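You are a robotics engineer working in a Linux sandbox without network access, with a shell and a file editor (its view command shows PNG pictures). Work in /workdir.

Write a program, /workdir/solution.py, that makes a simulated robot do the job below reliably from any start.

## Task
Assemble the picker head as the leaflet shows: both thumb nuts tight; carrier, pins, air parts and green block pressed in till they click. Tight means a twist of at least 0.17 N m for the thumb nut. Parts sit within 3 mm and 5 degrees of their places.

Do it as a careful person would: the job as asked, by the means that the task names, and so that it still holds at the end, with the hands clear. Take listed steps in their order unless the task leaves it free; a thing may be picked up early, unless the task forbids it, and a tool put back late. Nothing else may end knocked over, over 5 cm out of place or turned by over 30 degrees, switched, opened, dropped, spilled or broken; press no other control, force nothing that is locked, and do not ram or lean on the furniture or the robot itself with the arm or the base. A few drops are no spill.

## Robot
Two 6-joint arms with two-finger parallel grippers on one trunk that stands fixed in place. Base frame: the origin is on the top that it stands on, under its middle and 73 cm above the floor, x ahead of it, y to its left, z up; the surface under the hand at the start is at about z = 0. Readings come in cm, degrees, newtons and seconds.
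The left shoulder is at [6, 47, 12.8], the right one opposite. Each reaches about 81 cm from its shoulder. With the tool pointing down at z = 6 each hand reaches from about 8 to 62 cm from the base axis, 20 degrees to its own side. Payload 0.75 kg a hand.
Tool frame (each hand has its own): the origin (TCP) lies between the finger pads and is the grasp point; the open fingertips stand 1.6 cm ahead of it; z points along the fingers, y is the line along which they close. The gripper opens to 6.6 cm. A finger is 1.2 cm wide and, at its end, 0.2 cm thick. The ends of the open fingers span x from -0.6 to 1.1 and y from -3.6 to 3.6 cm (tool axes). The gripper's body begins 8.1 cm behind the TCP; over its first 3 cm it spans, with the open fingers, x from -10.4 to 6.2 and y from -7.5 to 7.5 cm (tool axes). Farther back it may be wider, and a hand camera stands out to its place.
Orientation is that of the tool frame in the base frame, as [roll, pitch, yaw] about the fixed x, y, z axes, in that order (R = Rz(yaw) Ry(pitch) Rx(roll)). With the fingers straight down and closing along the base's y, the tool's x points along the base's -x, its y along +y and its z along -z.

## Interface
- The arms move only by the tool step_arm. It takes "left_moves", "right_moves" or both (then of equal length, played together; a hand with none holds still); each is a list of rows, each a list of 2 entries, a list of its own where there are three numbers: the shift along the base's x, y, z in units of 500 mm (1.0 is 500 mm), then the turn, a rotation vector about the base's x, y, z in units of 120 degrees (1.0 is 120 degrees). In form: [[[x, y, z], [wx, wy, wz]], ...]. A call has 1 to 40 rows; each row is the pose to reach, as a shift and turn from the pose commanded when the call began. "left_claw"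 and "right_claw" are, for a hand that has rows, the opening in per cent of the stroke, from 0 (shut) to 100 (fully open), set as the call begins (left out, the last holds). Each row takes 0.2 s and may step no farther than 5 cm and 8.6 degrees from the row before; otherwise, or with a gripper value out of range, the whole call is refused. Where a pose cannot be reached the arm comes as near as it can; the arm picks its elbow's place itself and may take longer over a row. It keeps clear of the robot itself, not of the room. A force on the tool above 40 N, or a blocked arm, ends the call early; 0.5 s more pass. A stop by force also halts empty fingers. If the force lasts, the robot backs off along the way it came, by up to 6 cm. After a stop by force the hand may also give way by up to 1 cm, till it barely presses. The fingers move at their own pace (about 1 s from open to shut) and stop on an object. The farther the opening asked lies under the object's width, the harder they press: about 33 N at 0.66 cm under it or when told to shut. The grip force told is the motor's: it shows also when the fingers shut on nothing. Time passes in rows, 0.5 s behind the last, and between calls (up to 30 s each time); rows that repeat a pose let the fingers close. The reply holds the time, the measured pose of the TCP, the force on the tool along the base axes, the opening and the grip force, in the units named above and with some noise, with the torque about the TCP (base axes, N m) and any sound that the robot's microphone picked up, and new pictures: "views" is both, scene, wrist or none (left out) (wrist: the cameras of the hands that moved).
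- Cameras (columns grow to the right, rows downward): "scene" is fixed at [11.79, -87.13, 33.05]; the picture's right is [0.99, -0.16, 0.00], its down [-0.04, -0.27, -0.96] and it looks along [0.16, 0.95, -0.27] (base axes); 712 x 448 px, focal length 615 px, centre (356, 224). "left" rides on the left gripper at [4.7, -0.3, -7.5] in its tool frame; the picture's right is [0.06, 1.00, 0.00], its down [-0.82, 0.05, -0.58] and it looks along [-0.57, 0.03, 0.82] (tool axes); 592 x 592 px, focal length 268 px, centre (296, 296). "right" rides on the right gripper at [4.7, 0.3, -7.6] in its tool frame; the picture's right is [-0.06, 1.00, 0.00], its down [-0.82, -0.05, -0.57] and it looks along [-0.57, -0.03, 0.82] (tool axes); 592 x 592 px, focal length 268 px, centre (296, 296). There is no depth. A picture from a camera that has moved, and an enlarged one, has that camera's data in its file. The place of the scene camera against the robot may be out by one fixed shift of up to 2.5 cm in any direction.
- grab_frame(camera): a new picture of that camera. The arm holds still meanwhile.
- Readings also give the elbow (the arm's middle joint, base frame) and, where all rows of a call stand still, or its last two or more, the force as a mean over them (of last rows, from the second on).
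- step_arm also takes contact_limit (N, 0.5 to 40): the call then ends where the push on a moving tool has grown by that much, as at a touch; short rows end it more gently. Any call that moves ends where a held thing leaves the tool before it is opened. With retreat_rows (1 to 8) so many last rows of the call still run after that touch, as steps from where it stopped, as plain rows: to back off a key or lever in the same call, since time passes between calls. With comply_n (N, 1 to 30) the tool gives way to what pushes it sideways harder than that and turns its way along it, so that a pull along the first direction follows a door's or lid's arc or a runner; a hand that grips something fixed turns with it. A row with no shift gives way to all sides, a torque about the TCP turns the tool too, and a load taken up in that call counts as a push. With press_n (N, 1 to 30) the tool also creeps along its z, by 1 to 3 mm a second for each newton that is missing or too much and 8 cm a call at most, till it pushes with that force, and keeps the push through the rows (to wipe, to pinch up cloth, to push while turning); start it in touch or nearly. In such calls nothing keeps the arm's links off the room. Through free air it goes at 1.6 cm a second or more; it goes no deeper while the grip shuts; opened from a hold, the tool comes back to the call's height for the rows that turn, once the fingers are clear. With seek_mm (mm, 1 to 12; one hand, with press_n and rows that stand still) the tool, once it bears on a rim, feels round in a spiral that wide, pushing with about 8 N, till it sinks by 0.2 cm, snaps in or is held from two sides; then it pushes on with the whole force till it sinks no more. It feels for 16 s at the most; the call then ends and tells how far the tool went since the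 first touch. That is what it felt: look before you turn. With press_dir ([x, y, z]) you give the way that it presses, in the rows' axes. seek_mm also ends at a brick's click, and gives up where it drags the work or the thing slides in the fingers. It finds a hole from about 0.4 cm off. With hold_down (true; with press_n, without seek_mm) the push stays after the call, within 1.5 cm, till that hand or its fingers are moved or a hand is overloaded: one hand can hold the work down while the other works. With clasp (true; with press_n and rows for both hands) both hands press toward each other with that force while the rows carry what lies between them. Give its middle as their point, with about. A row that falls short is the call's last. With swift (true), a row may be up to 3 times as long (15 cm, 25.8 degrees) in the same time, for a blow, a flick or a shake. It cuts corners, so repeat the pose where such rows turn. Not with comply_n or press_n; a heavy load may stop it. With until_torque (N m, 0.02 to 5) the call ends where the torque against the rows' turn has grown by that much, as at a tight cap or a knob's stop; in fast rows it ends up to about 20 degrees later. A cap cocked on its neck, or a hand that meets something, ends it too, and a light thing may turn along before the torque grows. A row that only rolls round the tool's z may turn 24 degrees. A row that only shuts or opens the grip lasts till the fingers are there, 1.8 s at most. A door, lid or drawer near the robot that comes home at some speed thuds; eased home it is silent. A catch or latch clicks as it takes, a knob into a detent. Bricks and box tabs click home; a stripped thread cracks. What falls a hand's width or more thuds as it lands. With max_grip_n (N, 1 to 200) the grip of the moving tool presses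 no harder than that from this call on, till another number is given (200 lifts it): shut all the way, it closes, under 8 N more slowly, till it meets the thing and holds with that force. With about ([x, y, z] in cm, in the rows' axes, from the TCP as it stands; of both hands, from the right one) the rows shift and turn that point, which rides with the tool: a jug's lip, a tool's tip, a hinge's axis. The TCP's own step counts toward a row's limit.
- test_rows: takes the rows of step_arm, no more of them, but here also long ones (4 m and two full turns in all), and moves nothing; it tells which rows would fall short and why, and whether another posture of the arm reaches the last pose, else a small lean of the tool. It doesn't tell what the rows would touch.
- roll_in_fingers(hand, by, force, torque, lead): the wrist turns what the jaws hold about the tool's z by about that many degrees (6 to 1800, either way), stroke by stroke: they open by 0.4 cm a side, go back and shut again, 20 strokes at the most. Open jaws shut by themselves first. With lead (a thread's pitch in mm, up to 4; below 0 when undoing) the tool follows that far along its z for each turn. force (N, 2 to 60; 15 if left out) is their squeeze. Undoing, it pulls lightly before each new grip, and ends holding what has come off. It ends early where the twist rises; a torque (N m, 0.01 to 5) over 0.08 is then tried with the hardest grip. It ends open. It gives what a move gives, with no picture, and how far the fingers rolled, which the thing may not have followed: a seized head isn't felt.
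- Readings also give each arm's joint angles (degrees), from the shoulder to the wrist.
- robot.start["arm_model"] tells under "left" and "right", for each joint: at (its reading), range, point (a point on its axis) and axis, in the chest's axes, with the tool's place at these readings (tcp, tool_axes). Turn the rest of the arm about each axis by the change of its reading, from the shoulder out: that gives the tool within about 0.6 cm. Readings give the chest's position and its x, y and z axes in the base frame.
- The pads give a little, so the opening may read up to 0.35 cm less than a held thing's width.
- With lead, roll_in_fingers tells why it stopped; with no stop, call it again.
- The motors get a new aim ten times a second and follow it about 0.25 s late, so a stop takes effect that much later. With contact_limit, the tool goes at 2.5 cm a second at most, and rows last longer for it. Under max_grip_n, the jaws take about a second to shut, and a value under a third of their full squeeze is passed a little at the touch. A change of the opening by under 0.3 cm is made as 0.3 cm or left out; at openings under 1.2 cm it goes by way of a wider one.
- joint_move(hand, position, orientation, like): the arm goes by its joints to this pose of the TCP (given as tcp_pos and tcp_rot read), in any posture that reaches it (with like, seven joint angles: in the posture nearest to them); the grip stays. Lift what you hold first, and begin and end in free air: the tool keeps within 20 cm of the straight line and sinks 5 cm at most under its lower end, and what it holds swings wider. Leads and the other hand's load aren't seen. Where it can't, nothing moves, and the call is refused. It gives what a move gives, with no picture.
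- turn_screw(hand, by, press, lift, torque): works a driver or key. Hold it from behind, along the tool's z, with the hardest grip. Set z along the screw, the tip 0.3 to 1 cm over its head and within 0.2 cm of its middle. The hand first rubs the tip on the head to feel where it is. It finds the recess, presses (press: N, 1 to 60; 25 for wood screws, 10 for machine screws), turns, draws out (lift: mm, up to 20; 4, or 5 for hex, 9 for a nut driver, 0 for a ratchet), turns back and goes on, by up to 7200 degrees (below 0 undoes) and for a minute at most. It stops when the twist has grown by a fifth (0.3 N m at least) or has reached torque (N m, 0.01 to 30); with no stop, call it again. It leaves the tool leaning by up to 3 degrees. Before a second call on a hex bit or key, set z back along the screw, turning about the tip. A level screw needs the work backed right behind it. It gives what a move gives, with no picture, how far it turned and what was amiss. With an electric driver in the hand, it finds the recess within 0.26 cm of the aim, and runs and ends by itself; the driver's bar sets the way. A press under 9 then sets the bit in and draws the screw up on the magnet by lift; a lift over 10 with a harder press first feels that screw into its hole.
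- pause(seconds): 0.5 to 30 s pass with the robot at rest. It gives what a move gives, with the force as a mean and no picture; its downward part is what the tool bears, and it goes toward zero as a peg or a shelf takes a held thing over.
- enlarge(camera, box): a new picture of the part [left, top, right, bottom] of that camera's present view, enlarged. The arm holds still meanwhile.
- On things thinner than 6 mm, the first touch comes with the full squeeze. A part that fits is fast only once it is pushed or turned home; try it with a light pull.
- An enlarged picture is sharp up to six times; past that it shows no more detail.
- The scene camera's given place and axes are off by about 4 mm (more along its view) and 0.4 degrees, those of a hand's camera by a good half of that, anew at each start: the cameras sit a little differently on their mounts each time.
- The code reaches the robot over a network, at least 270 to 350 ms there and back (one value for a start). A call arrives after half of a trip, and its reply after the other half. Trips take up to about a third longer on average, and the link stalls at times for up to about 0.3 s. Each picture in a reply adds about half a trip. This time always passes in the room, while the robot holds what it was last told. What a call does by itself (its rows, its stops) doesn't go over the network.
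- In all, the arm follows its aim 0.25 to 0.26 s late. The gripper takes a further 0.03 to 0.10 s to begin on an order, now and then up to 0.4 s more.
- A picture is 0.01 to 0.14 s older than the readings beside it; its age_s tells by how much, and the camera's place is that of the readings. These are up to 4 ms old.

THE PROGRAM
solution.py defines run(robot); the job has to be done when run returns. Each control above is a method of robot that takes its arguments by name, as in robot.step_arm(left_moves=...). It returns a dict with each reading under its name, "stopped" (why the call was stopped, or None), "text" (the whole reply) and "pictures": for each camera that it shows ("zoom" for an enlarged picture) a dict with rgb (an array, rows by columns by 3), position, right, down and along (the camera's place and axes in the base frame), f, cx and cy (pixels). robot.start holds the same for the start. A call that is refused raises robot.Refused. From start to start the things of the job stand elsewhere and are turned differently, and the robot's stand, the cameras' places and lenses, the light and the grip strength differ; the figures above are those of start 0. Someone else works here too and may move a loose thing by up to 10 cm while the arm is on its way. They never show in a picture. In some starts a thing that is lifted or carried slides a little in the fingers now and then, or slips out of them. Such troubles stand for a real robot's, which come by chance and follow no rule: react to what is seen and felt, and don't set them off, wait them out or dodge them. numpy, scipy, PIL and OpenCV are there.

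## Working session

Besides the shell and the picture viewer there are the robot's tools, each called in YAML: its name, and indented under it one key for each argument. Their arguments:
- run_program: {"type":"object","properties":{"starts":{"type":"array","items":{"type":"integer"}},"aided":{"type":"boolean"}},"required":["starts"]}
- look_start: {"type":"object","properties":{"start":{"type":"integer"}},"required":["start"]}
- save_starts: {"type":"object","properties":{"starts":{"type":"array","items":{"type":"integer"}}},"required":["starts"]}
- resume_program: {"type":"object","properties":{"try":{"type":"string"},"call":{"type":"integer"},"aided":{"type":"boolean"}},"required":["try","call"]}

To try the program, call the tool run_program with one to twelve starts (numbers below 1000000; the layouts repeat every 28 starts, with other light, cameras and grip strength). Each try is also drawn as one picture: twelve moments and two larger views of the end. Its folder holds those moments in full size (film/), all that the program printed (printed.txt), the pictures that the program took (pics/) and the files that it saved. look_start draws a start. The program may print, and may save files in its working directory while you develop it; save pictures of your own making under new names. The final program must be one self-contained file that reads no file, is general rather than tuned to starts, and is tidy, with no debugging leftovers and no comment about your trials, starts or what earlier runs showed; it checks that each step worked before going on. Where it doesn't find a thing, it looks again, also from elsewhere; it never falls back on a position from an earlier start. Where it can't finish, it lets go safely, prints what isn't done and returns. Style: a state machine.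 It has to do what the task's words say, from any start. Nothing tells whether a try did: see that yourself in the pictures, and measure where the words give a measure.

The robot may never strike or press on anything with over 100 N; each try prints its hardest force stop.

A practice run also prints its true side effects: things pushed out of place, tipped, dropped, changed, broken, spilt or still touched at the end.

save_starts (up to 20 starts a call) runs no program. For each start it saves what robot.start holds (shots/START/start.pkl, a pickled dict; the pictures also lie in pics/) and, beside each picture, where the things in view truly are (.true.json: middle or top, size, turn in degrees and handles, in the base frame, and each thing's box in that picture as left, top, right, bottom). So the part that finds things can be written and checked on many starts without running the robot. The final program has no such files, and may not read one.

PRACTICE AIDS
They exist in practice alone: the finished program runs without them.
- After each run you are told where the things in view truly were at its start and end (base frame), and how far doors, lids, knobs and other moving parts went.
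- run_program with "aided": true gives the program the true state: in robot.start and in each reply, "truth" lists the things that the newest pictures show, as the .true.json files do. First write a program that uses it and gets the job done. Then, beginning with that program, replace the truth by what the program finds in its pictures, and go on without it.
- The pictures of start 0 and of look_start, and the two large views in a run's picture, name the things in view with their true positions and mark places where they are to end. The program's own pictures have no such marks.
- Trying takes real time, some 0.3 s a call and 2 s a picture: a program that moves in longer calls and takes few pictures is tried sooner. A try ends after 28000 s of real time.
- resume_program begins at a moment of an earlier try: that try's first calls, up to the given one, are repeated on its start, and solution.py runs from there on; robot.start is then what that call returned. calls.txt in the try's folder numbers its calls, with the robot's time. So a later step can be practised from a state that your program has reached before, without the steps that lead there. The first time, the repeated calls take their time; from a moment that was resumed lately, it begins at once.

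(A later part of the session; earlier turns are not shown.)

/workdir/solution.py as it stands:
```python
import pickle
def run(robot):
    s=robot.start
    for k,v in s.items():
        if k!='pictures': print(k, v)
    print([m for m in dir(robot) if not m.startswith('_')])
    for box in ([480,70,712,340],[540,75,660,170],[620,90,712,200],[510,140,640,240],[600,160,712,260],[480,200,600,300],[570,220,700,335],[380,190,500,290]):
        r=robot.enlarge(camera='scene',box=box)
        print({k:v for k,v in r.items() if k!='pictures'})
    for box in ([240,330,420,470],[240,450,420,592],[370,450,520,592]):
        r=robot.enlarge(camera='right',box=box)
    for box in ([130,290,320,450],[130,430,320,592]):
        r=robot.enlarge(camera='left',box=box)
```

```bash
cd /workdir; cat > t.py <<'E'
import json,glob,pickle
from PIL import Image
for s in range(18):
    t=json.load(open(f'shots/{s}/pics/000_scene.true.json'))
    st=pickle.load(open(f'shots/{s}/start.pkl','rb'))
    print('---',s, st['left_tcp_pos'],st['right_tcp_pos'],st['chest position'], st['pictures']['scene']['position'])
    for x in t['things']:
        print('  %-17s'%x['name'],x['centre'],x['yaw'],x['tilt'],x['foot_top_z'], {k:v for k,v in x.items() if k not in('name','centre','yaw','tilt','foot_top_z','size','box')} or '')
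for k in range(3):
    W=Image.new('RGB',(712*2,448*3))
    for i in range(6):
        s=k*6+i
        W.paste(Image.open(f'shots/{s}/pics/000_scene.png'),(712*(i%2),448*(i//2)))
    W.save(f'pics/m{k}.png')
E
python3 t.py
```

```text
--- 0 [34.22, 9.25, 22.34] [30.31, -18.38, 25.48] [-0.0, -0.0, 12.8] [ 11.79 -87.13  33.05]
  insulating plate  [42.8, 20.5, 2.0] -90.0 0 [1.6, 2.4] 
  cylinder block    [26.0, 20.5, 3.1] -90.0 0 [0.8, 5.4] 
  return spring     [19.1, 12.5, 1.4] 94.0 18 [-0.1, 2.9] 
  brass piston      [13.1, 16.5, 2.7] 37.0 0 [0.0, 5.4] 
  end plate         [34.4, 20.5, 2.0] -90.0 0 [1.6, 2.4] 
  code reader       [50.4, -23.1, 1.2] -169.0 90 [0.0, 2.4] 
  thumb nut         [15.9, 0.5, 0.8] 173.0 0 [0.0, 1.6] 
  thumb nut         [43.2, -14.2, 1.6] -136.0 0 [0.8, 2.4] 
  pin carrier       [19.4, -23.5, 1.5] -24.0 24 [-0.7, 3.7] 
  gripper pin       [43.5, -18.0, 3.6] -90.0 0 [1.3, 5.8] 
  gripper pin       [43.5, -21.0, 3.6] -90.0 0 [1.3, 5.8] 
  gripper pin       [43.5, -24.0, 3.6] -90.0 0 [1.3, 5.8] 
  gripper pin       [43.5, -27.0, 3.6] -90.0 0 [1.3, 5.8] 
  air fitting       [30.7, -28.9, 1.5] -115.0 90 [0.8, 2.2] 
  air silencer      [26.3, -34.6, 0.7] -118.0 92 [-0.1, 1.5] 
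  terminal block    [31.8, -22.2, 1.6] 1.0 90 [0.8, 2.3] 
--- 1 [34.49, 23.72, 26.23] [34.32, -8.65, 22.33] [-0.0, 0.0, 12.81] [-10.02   0.85  98.05]
  insulating plate  [37.8, 30.5, 2.0] -90.0 0 [1.6, 2.4] 
  cylinder block    [21.0, 30.5, 3.1] -90.0 0 [0.8, 5.4] 
  return spring     [7.3, 3.4, 1.1] 7.0 0 [0.0, 2.2] 
  brass piston      [18.1, 7.3, 3.5] 90.0 0 [0.8, 6.2] 
  end plate         [29.4, 30.5, 2.0] -90.0 0 [1.6, 2.4] 
  code reader       [47.2, -19.6, 1.2] 3.0 90 [0.0, 2.4] 
  thumb nut         [13.1, 20.8, 0.8] 100.0 0 [0.0, 1.6] 
  thumb nut         [16.5, -13.6, 1.6] -24.0 0 [0.8, 2.4] 
  pin carrier       [25.4, -13.8, 2.0] -65.0 0 [0.8, 3.1] 
  gripper pin       [38.5, -8.0, 3.6] -90.0 0 [1.3, 5.8] 
  gripper pin       [38.5, -11.0, 3.6] -90.0 0 [1.3, 5.8] 
  gripper pin       [38.5, -14.0, 3.6] -90.0 0 [1.3, 5.8] 
  gripper pin       [38.5, -17.0, 3.6] -90.0 0 [1.3, 5.8] 
  air fitting       [22.1, -20.9, 1.5] 137.0 90 [0.8, 2.2] 
  air silencer      [18.4, -21.6, 1.5] -160.0 92 [0.6, 2.4] 
  terminal block    [14.3, -2.6, 1.1] 180.0 76 [-0.3, 2.5] 
--- 2 [34.31, 8.92, 24.91] [30.91, -17.22, 24.99] [0.0, -0.01, 12.81] [12.32 19.31 93.91]
  insulating plate  [42.8, 20.5, 2.0] -90.0 0 [1.6, 2.4] 
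  cylinder block    [11.3, 8.9, 2.3] -65.0 0 [0.0, 4.6] 
  return spring     [12.8, -4.2, 1.1] 127.0 0 [0.0, 2.2] 
  brass piston      [28.9, 15.3, 3.5] -16.0 0 [0.8, 6.2] 
  end plate         [34.4, 20.5, 2.0] -90.0 0 [1.6, 2.4] 
  code reader       [41.8, -31.4, 3.4] 83.0 0 [0.8, 6.0] 
  thumb nut         [28.5, 8.2, 1.6] 60.0 0 [0.8, 2.4] 
  thumb nut         [29.7, -14.0, 1.6] 159.0 0 [0.8, 2.4] 
  pin carrier       [21.2, -14.6, 2.0] 16.0 0 [0.8, 3.1] 
  gripper pin       [43.5, -18.0, 3.6] -90.0 0 [1.3, 5.8] 
  gripper pin       [43.5, -21.0, 3.6] -90.0 0 [1.3, 5.8] 
  gripper pin       [43.5, -24.0, 3.6] -90.0 0 [1.3, 5.8] 
  gripper pin       [43.5, -27.0, 3.6] -90.0 0 [1.3, 5.8] 
  air fitting       [46.5, -27.8, 1.5] -176.0 90 [0.8, 2.2] 
  air silencer      [26.0, -25.5, 1.5] 88.0 92 [0.7, 2.3] 
  terminal block    [47.3, -15.0, 1.5] 0.0 78 [0.3, 2.7] 
--- 3 [28.21, 21.49, 30.76] [34.61, -7.59, 22.3] [0.01, 0.0, 12.81] [-6.99 -6.2  94.58]
  insulating plate  [37.8, 30.5, 2.0] -90.0 0 [1.6, 2.4] 
  cylinder block    [12.8, 28.7, 2.8] -7.0 5 [0.0, 5.7] 
  return spring     [17.5, 21.6, 1.9] 89.0 0 [0.8, 3.0] 
  brass piston      [9.0, 16.6, 1.0] 94.0 99 [-1.1, 3.0] 
  end plate         [29.4, 30.5, 2.0] -90.0 0 [1.6, 2.4] 
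  code reader       [26.0, -7.6, 3.4] 62.0 0 [0.8, 6.0] 
  thumb nut         [23.3, 22.0, 1.6] -34.0 0 [0.8, 2.4] 
  thumb nut         [21.1, -11.8, 1.6] 149.0 0 [0.8, 2.4] 
  pin carrier       [43.6, -2.1, 1.5] -76.0 25 [-0.6, 3.5] 
  gripper pin       [38.5, -8.0, 3.6] -90.0 0 [1.3, 5.8] 
  gripper pin       [38.5, -11.0, 3.6] -90.0 0 [1.3, 5.8] 
  gripper pin       [38.5, -14.0, 3.6] -90.0 0 [1.3, 5.8] 
  gripper pin       [38.5, -17.0, 3.6] -90.0 0 [1.3, 5.8] 
  air fitting       [33.2, -22.9, 1.0] -140.0 69 [-0.4, 2.3] 
  air silencer      [22.2, -23.0, 0.9] 1.0 101 [-0.5, 2.3] 
  terminal block    [19.0, -17.4, 1.6] -163.0 90 [0.8, 2.3] 
--- 4 [34.01, 10.03, 25.44] [30.98, -17.24, 25.03] [-0.0, 0.0, 12.8] [ 9.52 23.57 98.95]
  insulating plate  [42.8, 25.5, 2.0] -90.0 0 [1.6, 2.4] 
  cylinder block    [18.8, 26.1, 2.9] 29.0 5 [0.0, 5.8] 
  return spring     [26.9, 17.9, 1.9] 39.0 0 [0.8, 3.0] 
  brass piston      [22.1, 0.1, 3.5] 32.0 0 [0.8, 6.2] 
  end plate         [34.4, 25.5, 2.0] -90.0 0 [1.6, 2.4] 
  code reader       [50.8, -23.1, 1.5] -106.0 90 [0.0, 3.0] 
  thumb nut         [15.1, 1.7, 0.8] -169.0 0 [0.0, 1.6] 
  thumb nut         [40.0, -17.2, 1.6] -120.0 0 [0.8, 2.4] 
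  pin carrier       [19.6, -19.1, 1.5] 86.0 30 [-0.6, 3.6] 
  gripper pin       [43.5, -13.0, 3.6] -90.0 0 [1.3, 5.8] 
  gripper pin       [43.5, -16.0, 3.6] -90.0 0 [1.3, 5.8] 
  gripper pin       [43.5, -19.0, 3.6] -90.0 0 [1.3, 5.8] 
  gripper pin       [43.5, -22.0, 3.6] -90.0 0 [1.3, 5.8] 
  air fitting       [47.4, -27.9, 0.7] 113.0 90 [0.0, 1.4] 
  air silencer      [18.0, -13.3, 0.7] 6.0 93 [-0.4, 1.8] 
  terminal block    [28.3, -12.0, 1.6] -165.0 90 [0.8, 2.3] 
--- 5 [28.91, 2.36, 22.33] [27.98, -21.8, 30.56] [0.0, 0.01, 12.8] [14.38 18.03 98.89]
  insulating plate  [42.8, 20.5, 2.0] -90.0 0 [1.6, 2.4] 
  cylinder block    [26.0, 20.5, 3.1] -90.0 0 [0.8, 5.4] 
  return spring     [18.1, 14.1, 1.1] -88.0 90 [-0.5, 2.7] 
  brass piston      [13.0, 1.9, 2.7] -64.0 0 [0.0, 5.4] 
  end plate         [34.4, 20.5, 2.0] -90.0 0 [1.6, 2.4] 
  code reader       [24.5, -9.0, 3.4] 63.0 0 [0.8, 6.0] 
  thumb nut         [18.0, -2.7, 0.8] 123.0 0 [0.0, 1.6] 
  thumb nut         [19.6, -15.6, 1.1] 134.0 30 [-0.5, 2.7] 
  pin carrier       [29.1, -20.7, 2.0] -54.0 0 [0.8, 3.1] 
  gripper pin       [43.5, -18.0, 3.6] -90.0 0 [1.3, 5.8] 
  gripper pin       [43.5, -21.0, 3.6] -90.0 0 [1.3, 5.8] 
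  gripper pin       [43.5, -24.0, 3.6] -90.0 0 [1.3, 5.8] 
  gripper pin       [43.5, -27.0, 3.6] -90.0 0 [1.3, 5.8] 
  air fitting       [32.9, -13.7, 1.5] -18.0 90 [0.8, 2.2] 
  air silencer      [35.0, -33.3, 0.8] 142.0 99 [-0.5, 2.2] 
  terminal block    [38.8, -30.2, 1.6] 10.0 90 [0.8, 2.3] 
--- 6 [34.64, 7.53, 24.63] [32.19, -14.9, 27.9] [0.0, -0.0, 12.81] [ 15.03 -72.19  44.28]
  insulating plate  [37.8, 25.5, 2.0] -90.0 0 [1.6, 2.4] 
  cylinder block    [15.4, 23.6, 3.0] -168.0 7 [0.0, 6.1] 
  return spring     [13.2, -1.4, 1.1] 89.0 90 [-0.3, 2.5] 
  brass piston      [20.7, 3.1, 3.5] 113.0 0 [0.8, 6.2] 
  end plate         [29.4, 25.5, 2.0] -90.0 0 [1.6, 2.4] 
  code reader       [16.2, -21.3, 3.4] 46.0 0 [0.8, 6.0] 
  thumb nut         [8.3, 6.9, 0.8] 98.0 0 [0.0, 1.6] 
  thumb nut         [29.2, -25.7, 1.6] -166.0 0 [0.8, 2.4] 
  pin carrier       [13.7, -11.4, 1.5] 68.0 37 [-0.7, 3.8] 
  gripper pin       [38.5, -13.0, 3.6] -90.0 0 [1.3, 5.8] 
  gripper pin       [38.5, -16.0, 3.6] -90.0 0 [1.3, 5.8] 
  gripper pin       [38.5, -19.0, 3.6] -90.0 0 [1.3, 5.8] 
  gripper pin       [38.5, -22.0, 3.6] -90.0 0 [1.3, 5.8] 
  air fitting       [38.2, -10.1, 1.5] -109.0 90 [0.8, 2.2] 
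  air silencer      [35.4, -21.8, 1.5] 38.0 92 [0.7, 2.3] 
  terminal block    [23.8, -25.3, 1.6] 165.0 90 [0.8, 2.3] 
--- 7 [31.96, 15.28, 26.44] [32.78, -13.43, 22.42] [-0.03, -0.01, 12.8] [ 5.76 15.79 92.73]
  insulating plate  [37.8, 25.5, 2.0] -90.0 0 [1.6, 2.4] 
  cylinder block    [14.7, 20.1, 3.0] 10.0 6 [0.0, 5.9] 
  return spring     [3.6, 21.9, 1.1] 2.0 0 [0.0, 2.2] 
  brass piston      [22.1, 12.4, 3.5] -23.0 0 [0.8, 6.2] 
  end plate         [29.4, 25.5, 2.0] -90.0 0 [1.6, 2.4] 
  code reader       [44.6, -2.1, 1.6] -158.0 99 [0.0, 3.2] 
  thumb nut         [8.0, 1.3, 0.8] 148.0 0 [0.0, 1.6] 
  thumb nut         [18.1, -18.8, 1.6] -1.0 0 [0.8, 2.4] 
  pin carrier       [14.2, -7.0, 1.2] -81.0 0 [0.0, 2.3] 
  gripper pin       [38.5, -13.0, 3.6] -90.0 0 [1.3, 5.8] 
  gripper pin       [38.5, -16.0, 3.6] -90.0 0 [1.3, 5.8] 
  gripper pin       [38.5, -19.0, 3.6] -90.0 0 [1.3, 5.8] 
  gripper pin       [38.5, -22.0, 3.6] -90.0 0 [1.3, 5.8] 
  air fitting       [24.4, -20.4, 1.5] -180.0 90 [0.8, 2.2] 
  air silencer      [24.5, -5.2, 1.5] 117.0 92 [0.7, 2.3] 
  terminal block    [26.7, -12.5, 1.6] 99.0 90 [0.8, 2.3] 
--- 8 [36.75, 20.01, 22.42] [33.18, -12.48, 22.4] [0.01, 0.01, 12.82] [  2.35  18.24 101.51]
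  insulating plate  [37.8, 30.5, 2.0] -90.0 0 [1.6, 2.4] 
  cylinder block    [21.0, 30.5, 3.1] -90.0 0 [0.8, 5.4] 
  return spring     [13.4, 12.2, 1.1] 93.0 90 [-0.5, 2.7] 
  brass piston      [9.0, 27.1, 1.0] 90.0 99 [-1.1, 3.0] 
  end plate         [29.4, 30.5, 2.0] -90.0 0 [1.6, 2.4] 
  code reader       [34.8, -9.3, 3.4] -59.0 0 [0.8, 6.0] 
  thumb nut         [17.1, 3.9, 1.6] -161.0 0 [0.8, 2.4] 
  thumb nut         [25.7, -17.1, 1.6] -9.0 0 [0.8, 2.4] 
  pin carrier       [14.6, -10.8, 1.5] 98.0 37 [-0.7, 3.8] 
  gripper pin       [38.5, -8.0, 3.6] -90.0 0 [1.3, 5.8] 
  gripper pin       [38.5, -11.0, 3.6] -90.0 0 [1.3, 5.8] 
  gripper pin       [38.5, -14.0, 3.6] -90.0 0 [1.3, 5.8] 
  gripper pin       [38.5, -17.0, 3.6] -90.0 0 [1.3, 5.8] 
  air fitting       [24.7, -6.9, 1.5] 28.0 90 [0.8, 2.2] 
  air silencer      [30.7, -24.1, 0.7] 77.0 92 [-0.1, 1.5] 
  terminal block    [43.5, -20.7, 1.2] 29.0 90 [-0.1, 2.4] 
--- 9 [29.78, 19.28, 25.87] [34.18, -9.28, 22.35] [-0.02, 0.02, 12.8] [ 5.26 31.41 91.87]
  insulating plate  [37.8, 30.5, 2.0] -90.0 0 [1.6, 2.4] 
  cylinder block    [17.2, 29.2, 3.1] -153.0 0 [0.8, 5.4] 
  return spring     [10.4, 10.5, 1.1] 65.0 0 [0.0, 2.2] 
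  brass piston      [23.3, 16.8, 3.5] -19.0 0 [0.8, 6.2] 
  end plate         [29.4, 30.5, 2.0] -90.0 0 [1.6, 2.4] 
  code reader       [36.8, -21.0, 3.4] -27.0 0 [0.8, 6.0] 
  thumb nut         [11.1, 18.3, 0.8] -68.0 180 [0.0, 1.6] 
  thumb nut         [17.4, 2.0, 1.6] -7.0 0 [0.8, 2.4] 
  pin carrier       [21.5, -7.0, 2.0] -90.0 0 [0.8, 3.1] 
  gripper pin       [38.5, -8.0, 3.6] -90.0 0 [1.3, 5.8] 
  gripper pin       [38.5, -11.0, 3.6] -90.0 0 [1.3, 5.8] 
  gripper pin       [38.5, -14.0, 3.6] -90.0 0 [1.3, 5.8] 
  gripper pin       [38.5, -17.0, 3.6] -90.0 0 [1.3, 5.8] 
  air fitting       [26.1, -16.4, 1.5] -30.0 90 [0.8, 2.2] 
  air silencer      [42.3, -17.0, 1.4] 93.0 109 [0.1, 2.8] 
  terminal block    [20.3, -13.9, 1.6] -48.0 90 [0.8, 2.3] 
--- 10 [31.69, 15.89, 22.44] [32.45, -14.22, 22.37] [0.02, -0.01, 12.8] [16.87 10.26 98.08]
  insulating plate  [47.8, 30.5, 2.0] -90.0 0 [1.6, 2.4] 
  cylinder block    [32.8, 23.4, 3.1] 90.0 0 [0.8, 5.4] 
  return spring     [17.7, 22.1, 1.1] -88.0 0 [0.0, 2.2] 
  brass piston      [33.3, 14.7, 3.5] -70.0 0 [0.8, 6.2] 
  end plate         [39.4, 30.5, 2.0] -90.0 0 [1.6, 2.4] 
  code reader       [44.8, -26.4, 1.5] 169.0 90 [0.0, 3.0] 
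  thumb nut         [17.8, 7.4, 0.8] -52.0 0 [0.0, 1.6] 
  thumb nut         [36.7, -9.2, 1.6] 105.0 0 [0.8, 2.4] 
  pin carrier       [29.4, -4.0, 2.0] 31.0 0 [0.8, 3.1] 
  gripper pin       [48.5, -8.0, 3.6] -90.0 0 [1.3, 5.8] 
  gripper pin       [48.5, -11.0, 3.6] -90.0 0 [1.3, 5.8] 
  gripper pin       [48.5, -14.0, 3.6] -90.0 0 [1.3, 5.8] 
  gripper pin       [48.5, -17.0, 3.6] -90.0 0 [1.3, 5.8] 
  air fitting       [42.7, -23.0, 0.7] -98.0 90 [0.0, 1.4] 
  air silencer      [51.4, -21.3, 1.5] 91.0 93 [0.7, 2.3] 
  terminal block    [35.9, -14.8, 1.6] 60.0 90 [0.8, 2.3] 
--- 11 [32.39, 14.4, 22.46] [36.82, -19.87, 22.44] [0.0, -0.0, 12.8] [ 12.56  13.94 102.26]
  insulating plate  [47.8, 25.5, 2.0] -90.0 0 [1.6, 2.4] 
  cylinder block    [28.6, 25.9, 3.1] 149.0 0 [0.8, 5.4] 
  return spring     [32.2, 4.2, 1.9] 23.0 0 [0.8, 3.0] 
  brass piston      [26.4, 9.3, 3.5] -144.0 0 [0.8, 6.2] 
  end plate         [39.4, 25.5, 2.0] -90.0 0 [1.6, 2.4] 
  code reader       [35.5, -17.9, 3.4] 174.0 0 [0.8, 6.0] 
  thumb nut         [18.6, 8.6, 0.8] 76.0 0 [0.0, 1.6] 
  thumb nut         [43.8, -23.3, 1.6] 75.0 0 [0.8, 2.4] 
  pin carrier       [32.6, -25.1, 2.0] -128.0 0 [0.8, 3.1] 
  gripper pin       [48.5, -13.0, 3.6] -90.0 0 [1.3, 5.8] 
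  gripper pin       [48.5, -16.0, 3.6] -90.0 0 [1.3, 5.8] 
  gripper pin       [48.5, -19.0, 3.6] -90.0 0 [1.3, 5.8] 
  gripper pin       [48.5, -22.0, 3.6] -90.0 0 [1.3, 5.8] 
  air fitting       [31.0, -19.5, 1.5] -173.0 90 [0.8, 2.2] 
  air silencer      [45.3, -10.6, 1.5] -76.0 92 [0.7, 2.3] 
  terminal block    [51.4, -28.1, 1.1] -133.0 92 [-0.1, 2.3] 
--- 12 [34.36, 8.62, 22.33] [31.75, -15.64, 22.51] [0.01, 0.01, 12.81] [ -0.34 -48.95  77.02]
  insulating plate  [42.8, 20.5, 2.0] -90.0 0 [1.6, 2.4] 
  cylinder block    [26.0, 20.5, 3.1] -90.0 0 [0.8, 5.4] 
  return spring     [18.2, 21.0, 1.1] -90.0 90 [-0.3, 2.5] 
  brass piston      [27.7, 6.4, 3.5] -77.0 0 [0.8, 6.2] 
  end plate         [34.4, 20.5, 2.0] -90.0 0 [1.6, 2.4] 
  code reader       [50.1, -10.3, 1.5] -87.0 90 [0.0, 3.0] 
  thumb nut         [17.2, 11.2, 0.8] 174.0 0 [0.0, 1.6] 
  thumb nut         [19.5, -15.8, 1.0] 165.0 30 [-0.5, 2.6] 
  pin carrier       [25.3, -20.4, 2.0] -112.0 0 [0.8, 3.1] 
  gripper pin       [43.5, -18.0, 3.6] -90.0 0 [1.3, 5.8] 
  gripper pin       [43.5, -21.0, 3.6] -90.0 0 [1.3, 5.8] 
  gripper pin       [43.5, -24.0, 3.6] -90.0 0 [1.3, 5.8] 
  gripper pin       [43.5, -27.0, 3.6] -90.0 0 [1.3, 5.8] 
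  air fitting       [35.2, -32.9, 0.7] -95.0 90 [0.0, 1.4] 
  air silencer      [46.7, -26.8, 1.5] -47.0 92 [0.7, 2.3] 
  terminal block    [48.0, -18.2, 1.3] 0.0 96 [-0.1, 2.6] 
--- 13 [28.17, 7.08, 27.99] [29.7, -19.32, 28.5] [-0.01, 0.01, 12.8] [ 16.19 -35.37  95.76]
  insulating plate  [47.8, 15.5, 2.0] -90.0 0 [1.6, 2.4] 
  cylinder block    [24.7, -12.5, 2.9] 94.0 12 [0.0, 5.7] 
  return spring     [33.3, 5.8, 1.9] -5.0 0 [0.8, 3.0] 
  brass piston      [19.0, 7.7, 1.0] -83.0 99 [-0.8, 2.8] 
  end plate         [39.4, 15.5, 2.0] -90.0 0 [1.6, 2.4] 
  code reader       [26.9, -32.2, 3.4] 167.0 0 [0.8, 6.0] 
  thumb nut         [17.0, -0.1, 0.8] -42.0 0 [0.0, 1.6] 
  thumb nut         [36.7, -35.9, 1.6] 30.0 0 [0.8, 2.4] 
  pin carrier       [29.2, -24.6, 2.0] -44.0 0 [0.8, 3.1] 
  gripper pin       [48.5, -23.0, 3.6] -90.0 0 [1.3, 5.8] 
  gripper pin       [48.5, -26.0, 3.6] -90.0 0 [1.3, 5.8] 
  gripper pin       [48.5, -29.0, 3.6] -90.0 0 [1.3, 5.8] 
  gripper pin       [48.5, -32.0, 3.6] -90.0 0 [1.3, 5.8] 
  air fitting       [45.3, -20.9, 1.5] 9.0 90 [0.8, 2.2] 
  air silencer      [49.7, -34.9, 1.5] -110.0 92 [0.7, 2.3] 
  terminal block    [35.8, -27.2, 1.6] 139.0 90 [0.8, 2.3] 
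--- 14 [32.44, 14.2, 22.37] [33.8, -10.47, 22.31] [0.0, 0.01, 12.81] [ 0.68 -6.03 96.7 ]
  insulating plate  [37.8, 30.5, 2.0] -90.0 0 [1.6, 2.4] 
  cylinder block    [13.5, 29.1, 2.8] 59.0 6 [0.0, 5.7] 
  return spring     [23.1, 14.1, 1.9] -95.0 0 [0.8, 3.0] 
  brass piston      [21.4, 4.4, 3.5] -55.0 0 [0.8, 6.2] 
  end plate         [29.4, 30.5, 2.0] -90.0 0 [1.6, 2.4] 
  code reader       [23.7, -20.7, 3.4] -128.0 0 [0.8, 6.0] 
  thumb nut         [16.2, 6.7, 1.6] 23.0 0 [0.8, 2.4] 
  thumb nut         [14.6, -11.1, 0.9] 56.0 7 [-0.1, 1.9] 
  pin carrier       [14.4, -4.8, 1.2] -16.0 0 [0.0, 2.3] 
  gripper pin       [38.5, -8.0, 3.6] -90.0 0 [1.3, 5.8] 
  gripper pin       [38.5, -11.0, 3.6] -90.0 0 [1.3, 5.8] 
  gripper pin       [38.5, -14.0, 3.6] -90.0 0 [1.3, 5.8] 
  gripper pin       [38.5, -17.0, 3.6] -90.0 0 [1.3, 5.8] 
  air fitting       [39.2, -3.9, 1.5] -115.0 90 [0.8, 2.2] 
  air silencer      [13.2, -18.5, 0.7] -29.0 93 [-0.4, 1.8] 
  terminal block    [21.8, -3.2, 1.6] -139.0 90 [0.8, 2.3] 
--- 15 [30.09, 18.7, 24.89] [33.87, -10.28, 22.41] [0.0, 0.0, 12.81] [18.17 10.32 99.21]
  insulating plate  [47.8, 30.5, 2.0] -90.0 0 [1.6, 2.4] 
  cylinder block    [27.8, 28.5, 3.1] 45.0 0 [0.8, 5.4] 
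  return spring     [28.7, 19.5, 1.9] 33.0 0 [0.8, 3.0] 
  brass piston      [27.6, 13.2, 3.5] -55.0 0 [0.8, 6.2] 
  end plate         [39.4, 30.5, 2.0] -90.0 0 [1.6, 2.4] 
  code reader       [29.4, -11.7, 3.4] 14.0 0 [0.8, 6.0] 
  thumb nut         [21.8, 10.9, 0.8] 11.0 0 [0.0, 1.6] 
  thumb nut         [24.6, -3.4, 0.9] -81.0 7 [-0.1, 1.8] 
  pin carrier       [31.4, -1.9, 2.0] -51.0 0 [0.8, 3.1] 
  gripper pin       [48.5, -8.0, 3.6] -90.0 0 [1.3, 5.8] 
  gripper pin       [48.5, -11.0, 3.6] -90.0 0 [1.3, 5.8] 
  gripper pin       [48.5, -14.0, 3.6] -90.0 0 [1.3, 5.8] 
  gripper pin       [48.5, -17.0, 3.6] -90.0 0 [1.3, 5.8] 
  air fitting       [27.5, -23.1, 1.0] 167.0 69 [-0.3, 2.3] 
  air silencer      [38.1, -20.6, 1.5] 25.0 93 [0.7, 2.3] 
  terminal block    [30.1, -17.4, 1.6] 17.0 90 [0.8, 2.3] 
--- 16 [28.91, 1.58, 22.29] [38.46, -33.47, 28.28] [-0.01, -0.0, 12.8] [ 10.47  -3.66 101.7 ]
  insulating plate  [47.8, 15.5, 2.0] -90.0 0 [1.6, 2.4] 
  cylinder block    [23.9, 12.6, 2.9] -39.0 6 [0.0, 5.8] 
  return spring     [31.9, -3.8, 1.9] -85.0 0 [0.8, 3.0] 
  brass piston      [24.3, 3.2, 2.7] -154.0 0 [0.0, 5.4] 
  end plate         [39.4, 15.5, 2.0] -90.0 0 [1.6, 2.4] 
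  code reader       [44.3, -36.3, 3.4] -178.0 0 [0.8, 6.0] 
  thumb nut         [19.2, -6.4, 0.8] 169.0 0 [0.0, 1.6] 
  thumb nut         [43.1, -19.0, 1.6] -3.0 0 [0.8, 2.4] 
  pin carrier       [24.4, -24.7, 1.2] -134.0 0 [0.0, 2.3] 
  gripper pin       [48.5, -23.0, 3.6] -90.0 0 [1.3, 5.8] 
  gripper pin       [48.5, -26.0, 3.6] -90.0 0 [1.3, 5.8] 
  gripper pin       [48.5, -29.0, 3.6] -90.0 0 [1.3, 5.8] 
  gripper pin       [48.5, -32.0, 3.6] -90.0 0 [1.3, 5.8] 
  air fitting       [32.0, -23.5, 1.5] -80.0 90 [0.8, 2.2] 
  air silencer      [53.2, -36.2, 1.1] 84.0 112 [-0.2, 2.5] 
  terminal block    [36.0, -28.3, 1.6] -68.0 90 [0.8, 2.3] 
--- 17 [34.88, 6.28, 22.27] [29.29, -29.9, 34.69] [0.01, -0.02, 12.79] [13.88  9.59 99.13]
  insulating plate  [47.8, 15.5, 2.0] -90.0 0 [1.6, 2.4] 
  cylinder block    [16.6, 9.0, 2.3] -119.0 0 [0.0, 4.6] 
  return spring     [27.3, 3.0, 1.9] 107.0 0 [0.8, 3.0] 
  brass piston      [24.3, -4.0, 2.7] -66.0 0 [0.0, 5.4] 
  end plate         [39.4, 15.5, 2.0] -90.0 0 [1.6, 2.4] 
  code reader       [21.0, -15.2, 1.2] -110.0 90 [0.0, 2.4] 
  thumb nut         [33.6, -5.5, 1.6] -178.0 0 [0.8, 2.4] 
  thumb nut         [29.5, -18.9, 1.6] -19.0 0 [0.8, 2.4] 
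  pin carrier       [35.3, -25.2, 2.0] 86.0 0 [0.8, 3.1] 
  gripper pin       [48.5, -23.0, 3.6] -90.0 0 [1.3, 5.8] 
  gripper pin       [48.5, -26.0, 3.6] -90.0 0 [1.3, 5.8] 
  gripper pin       [48.5, -29.0, 3.6] -90.0 0 [1.3, 5.8] 
  gripper pin       [48.5, -32.0, 3.6] -90.0 0 [1.3, 5.8] 
  air fitting       [26.0, -39.0, 0.7] -145.0 90 [0.0, 1.4] 
  air silencer      [29.9, -39.5, 0.7] 67.0 93 [-0.4, 1.8] 
  terminal block    [48.6, -38.0, 1.1] -90.0 77 [-0.3, 2.5] 
```

View /workdir/pics/m0.png

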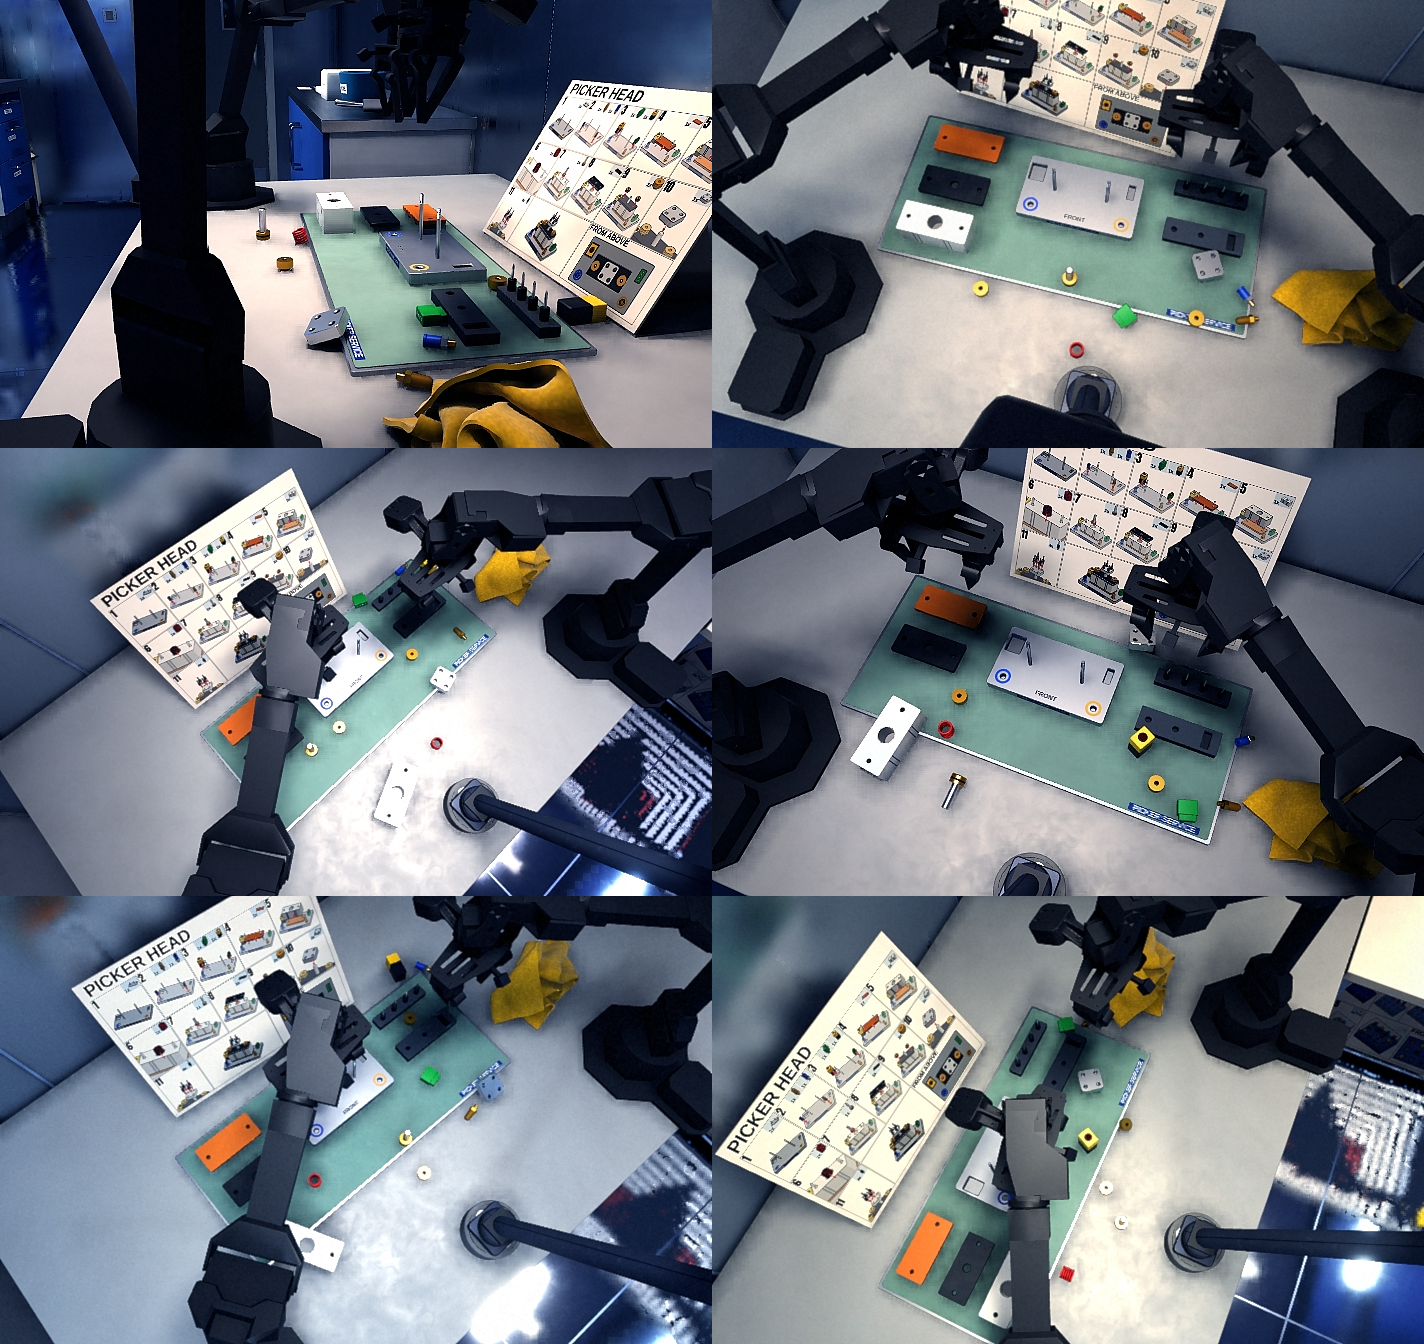

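View /workdir/pics/m1.png

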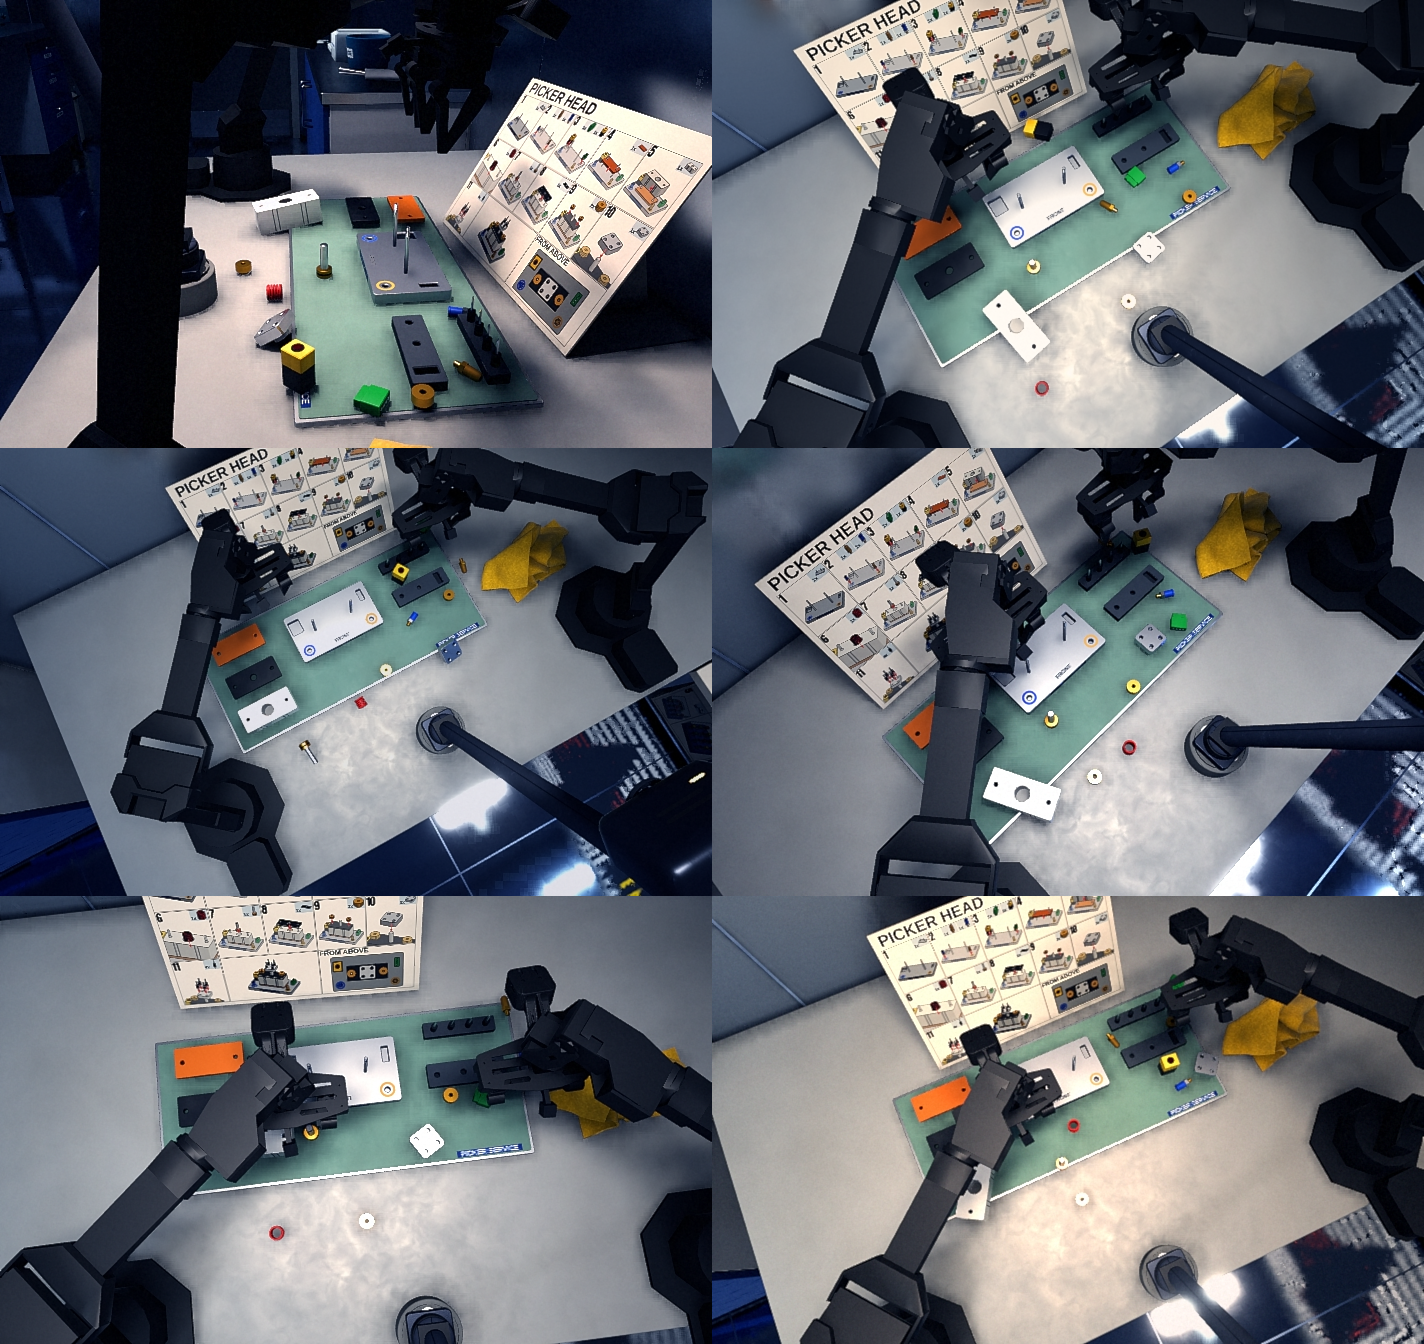

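View /workdir/pics/m2.png

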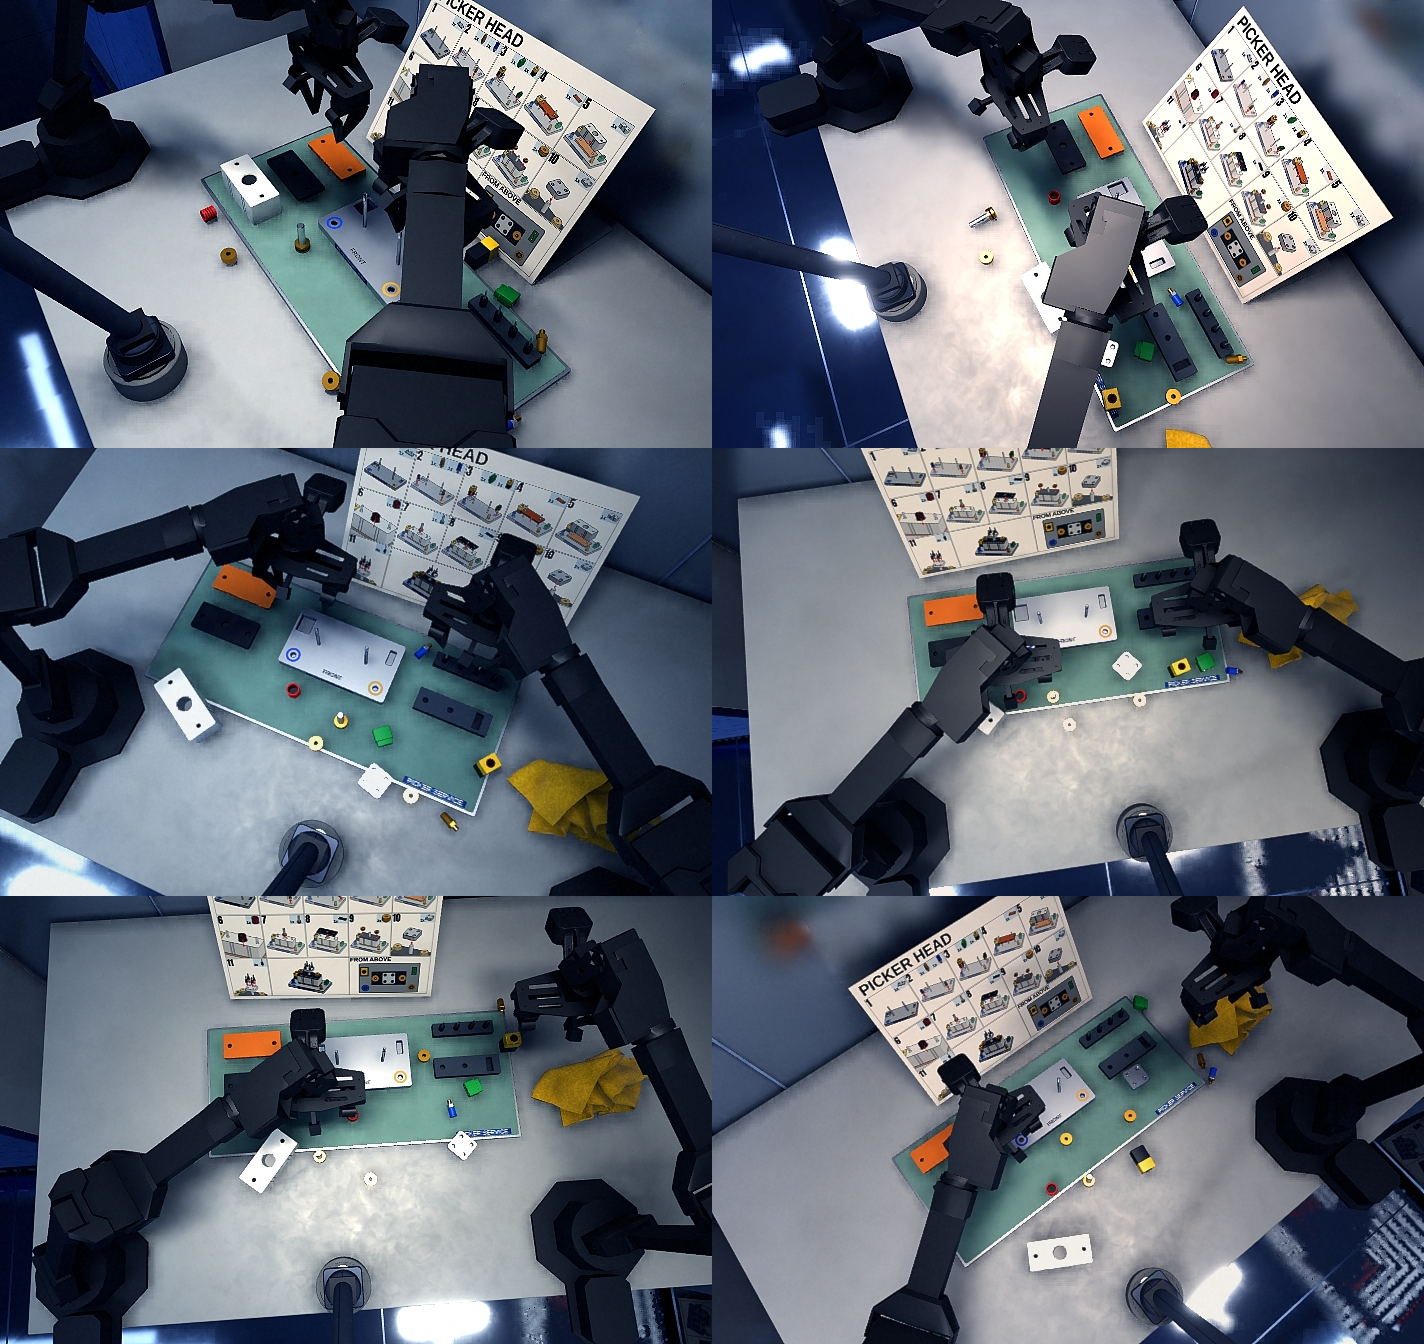

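```bash
mkdir -p /workdir/dev; cd /workdir; cat > dev/base0.py <<'E'
import numpy as np, time, pickle, os
from scipy.spatial.transform import Rotation as Rot
np.set_printoptions(precision=2,suppress=True,linewidth=160)
def rpy(a): return Rot.from_euler('xyz',a,degrees=True).as_matrix()
def rv(v): return Rot.from_rotvec(v,degrees=True).as_matrix()
def logR(R): return Rot.from_matrix(R).as_rotvec(degrees=True)
DOWN=np.diag([-1.,1,-1])
def down(yaw=0,pitch=0): return rv([0,0,yaw])@rv([0,pitch,0])@DOWN
class B:
    def __init__(s,robot):
        s.r=robot; s.last=dict(robot.start); s.n=0
    def call(s,name,**k):
        r=getattr(s.r,name)(**k)
        s.last.update(r); return r
    def pose(s,h): return np.array(s.last[h+'_tcp_pos'],float),rpy(s.last[h+'_tcp_rot'])
    def rows(s,d,w,step=3.,ang=7.,hold=1):
        n=int(max(1,np.ceil(np.linalg.norm(d)/step),np.ceil(np.linalg.norm(w)/ang)))
        return [[list(d*min(i,n)/n/50),list(w*min(i,n)/n/120)] for i in range(1,n+1+hold)]
    def go(s,h,p,R,it=1,**k):
        for i in range(it):
            p0,R0=s.pose(h)
            r=s.call('step_arm',**{h+'_moves':s.rows(np.array(p)-p0,logR(R@R0.T))},**k)
            p0,R0=s.pose(h)
            print(h,'err',p0-np.array(p),logR(R0@R.T),'F',r[h+'_wrist_force'],r['stopped'],r['clock'])
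        return r
    def zoom(s,cam,u,v,half,asp=1.):
        return s.call('enlarge',camera=cam,box=[int(u-half*asp),int(v-half),int(u+half*asp),int(v+half)])
def proj(c,P):
    d=np.array(P,float)-np.array(c['position'])
    z=d@np.array(c['along'])
    return np.array([c['cx']+c['f']*(d@np.array(c['right']))/z,c['cy']+c['f']*(d@np.array(c['down']))/z])
E
cat dev/base0.py > solution.py; cat >> solution.py <<'E'
def run(robot):
    b=B(robot)
    t0=time.time()
    print(os.getcwd(), os.listdir('.'))
    r=b.go('left',[30,35,25],down(),it=3)
    print(r['text']); print(r.keys())
    r=b.go('right',[30,-30,25],down(),it=3)
    print('real',time.time()-t0)
    r=b.call('grab_frame',camera='scene'); c=r['pictures']['scene']
    print(r['text']); print(r.keys())
    print('real',time.time()-t0)
    for P,half in (([34,10,2],60),([34,15,2],38),([34,5,2],38),([33,-12,2],50),([33,30,2],50),([21,30,4],38),([22,-15,1],50)):
        u,v=proj(c,P); b.zoom('scene',u,v,half,712/448)
    print('real',time.time()-t0)
    # leaflet with right hand
    b.go('right',[42,5,24],down(0,-30),it=2,views='wrist')
    for u in (150,296,440):
        for v in (120,250,380):
            pass
    b.go('right',[30,10,14],down(0,0),it=2,views='wrist')
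    print('real',time.time()-t0)
E
```

```text
(no output)
```

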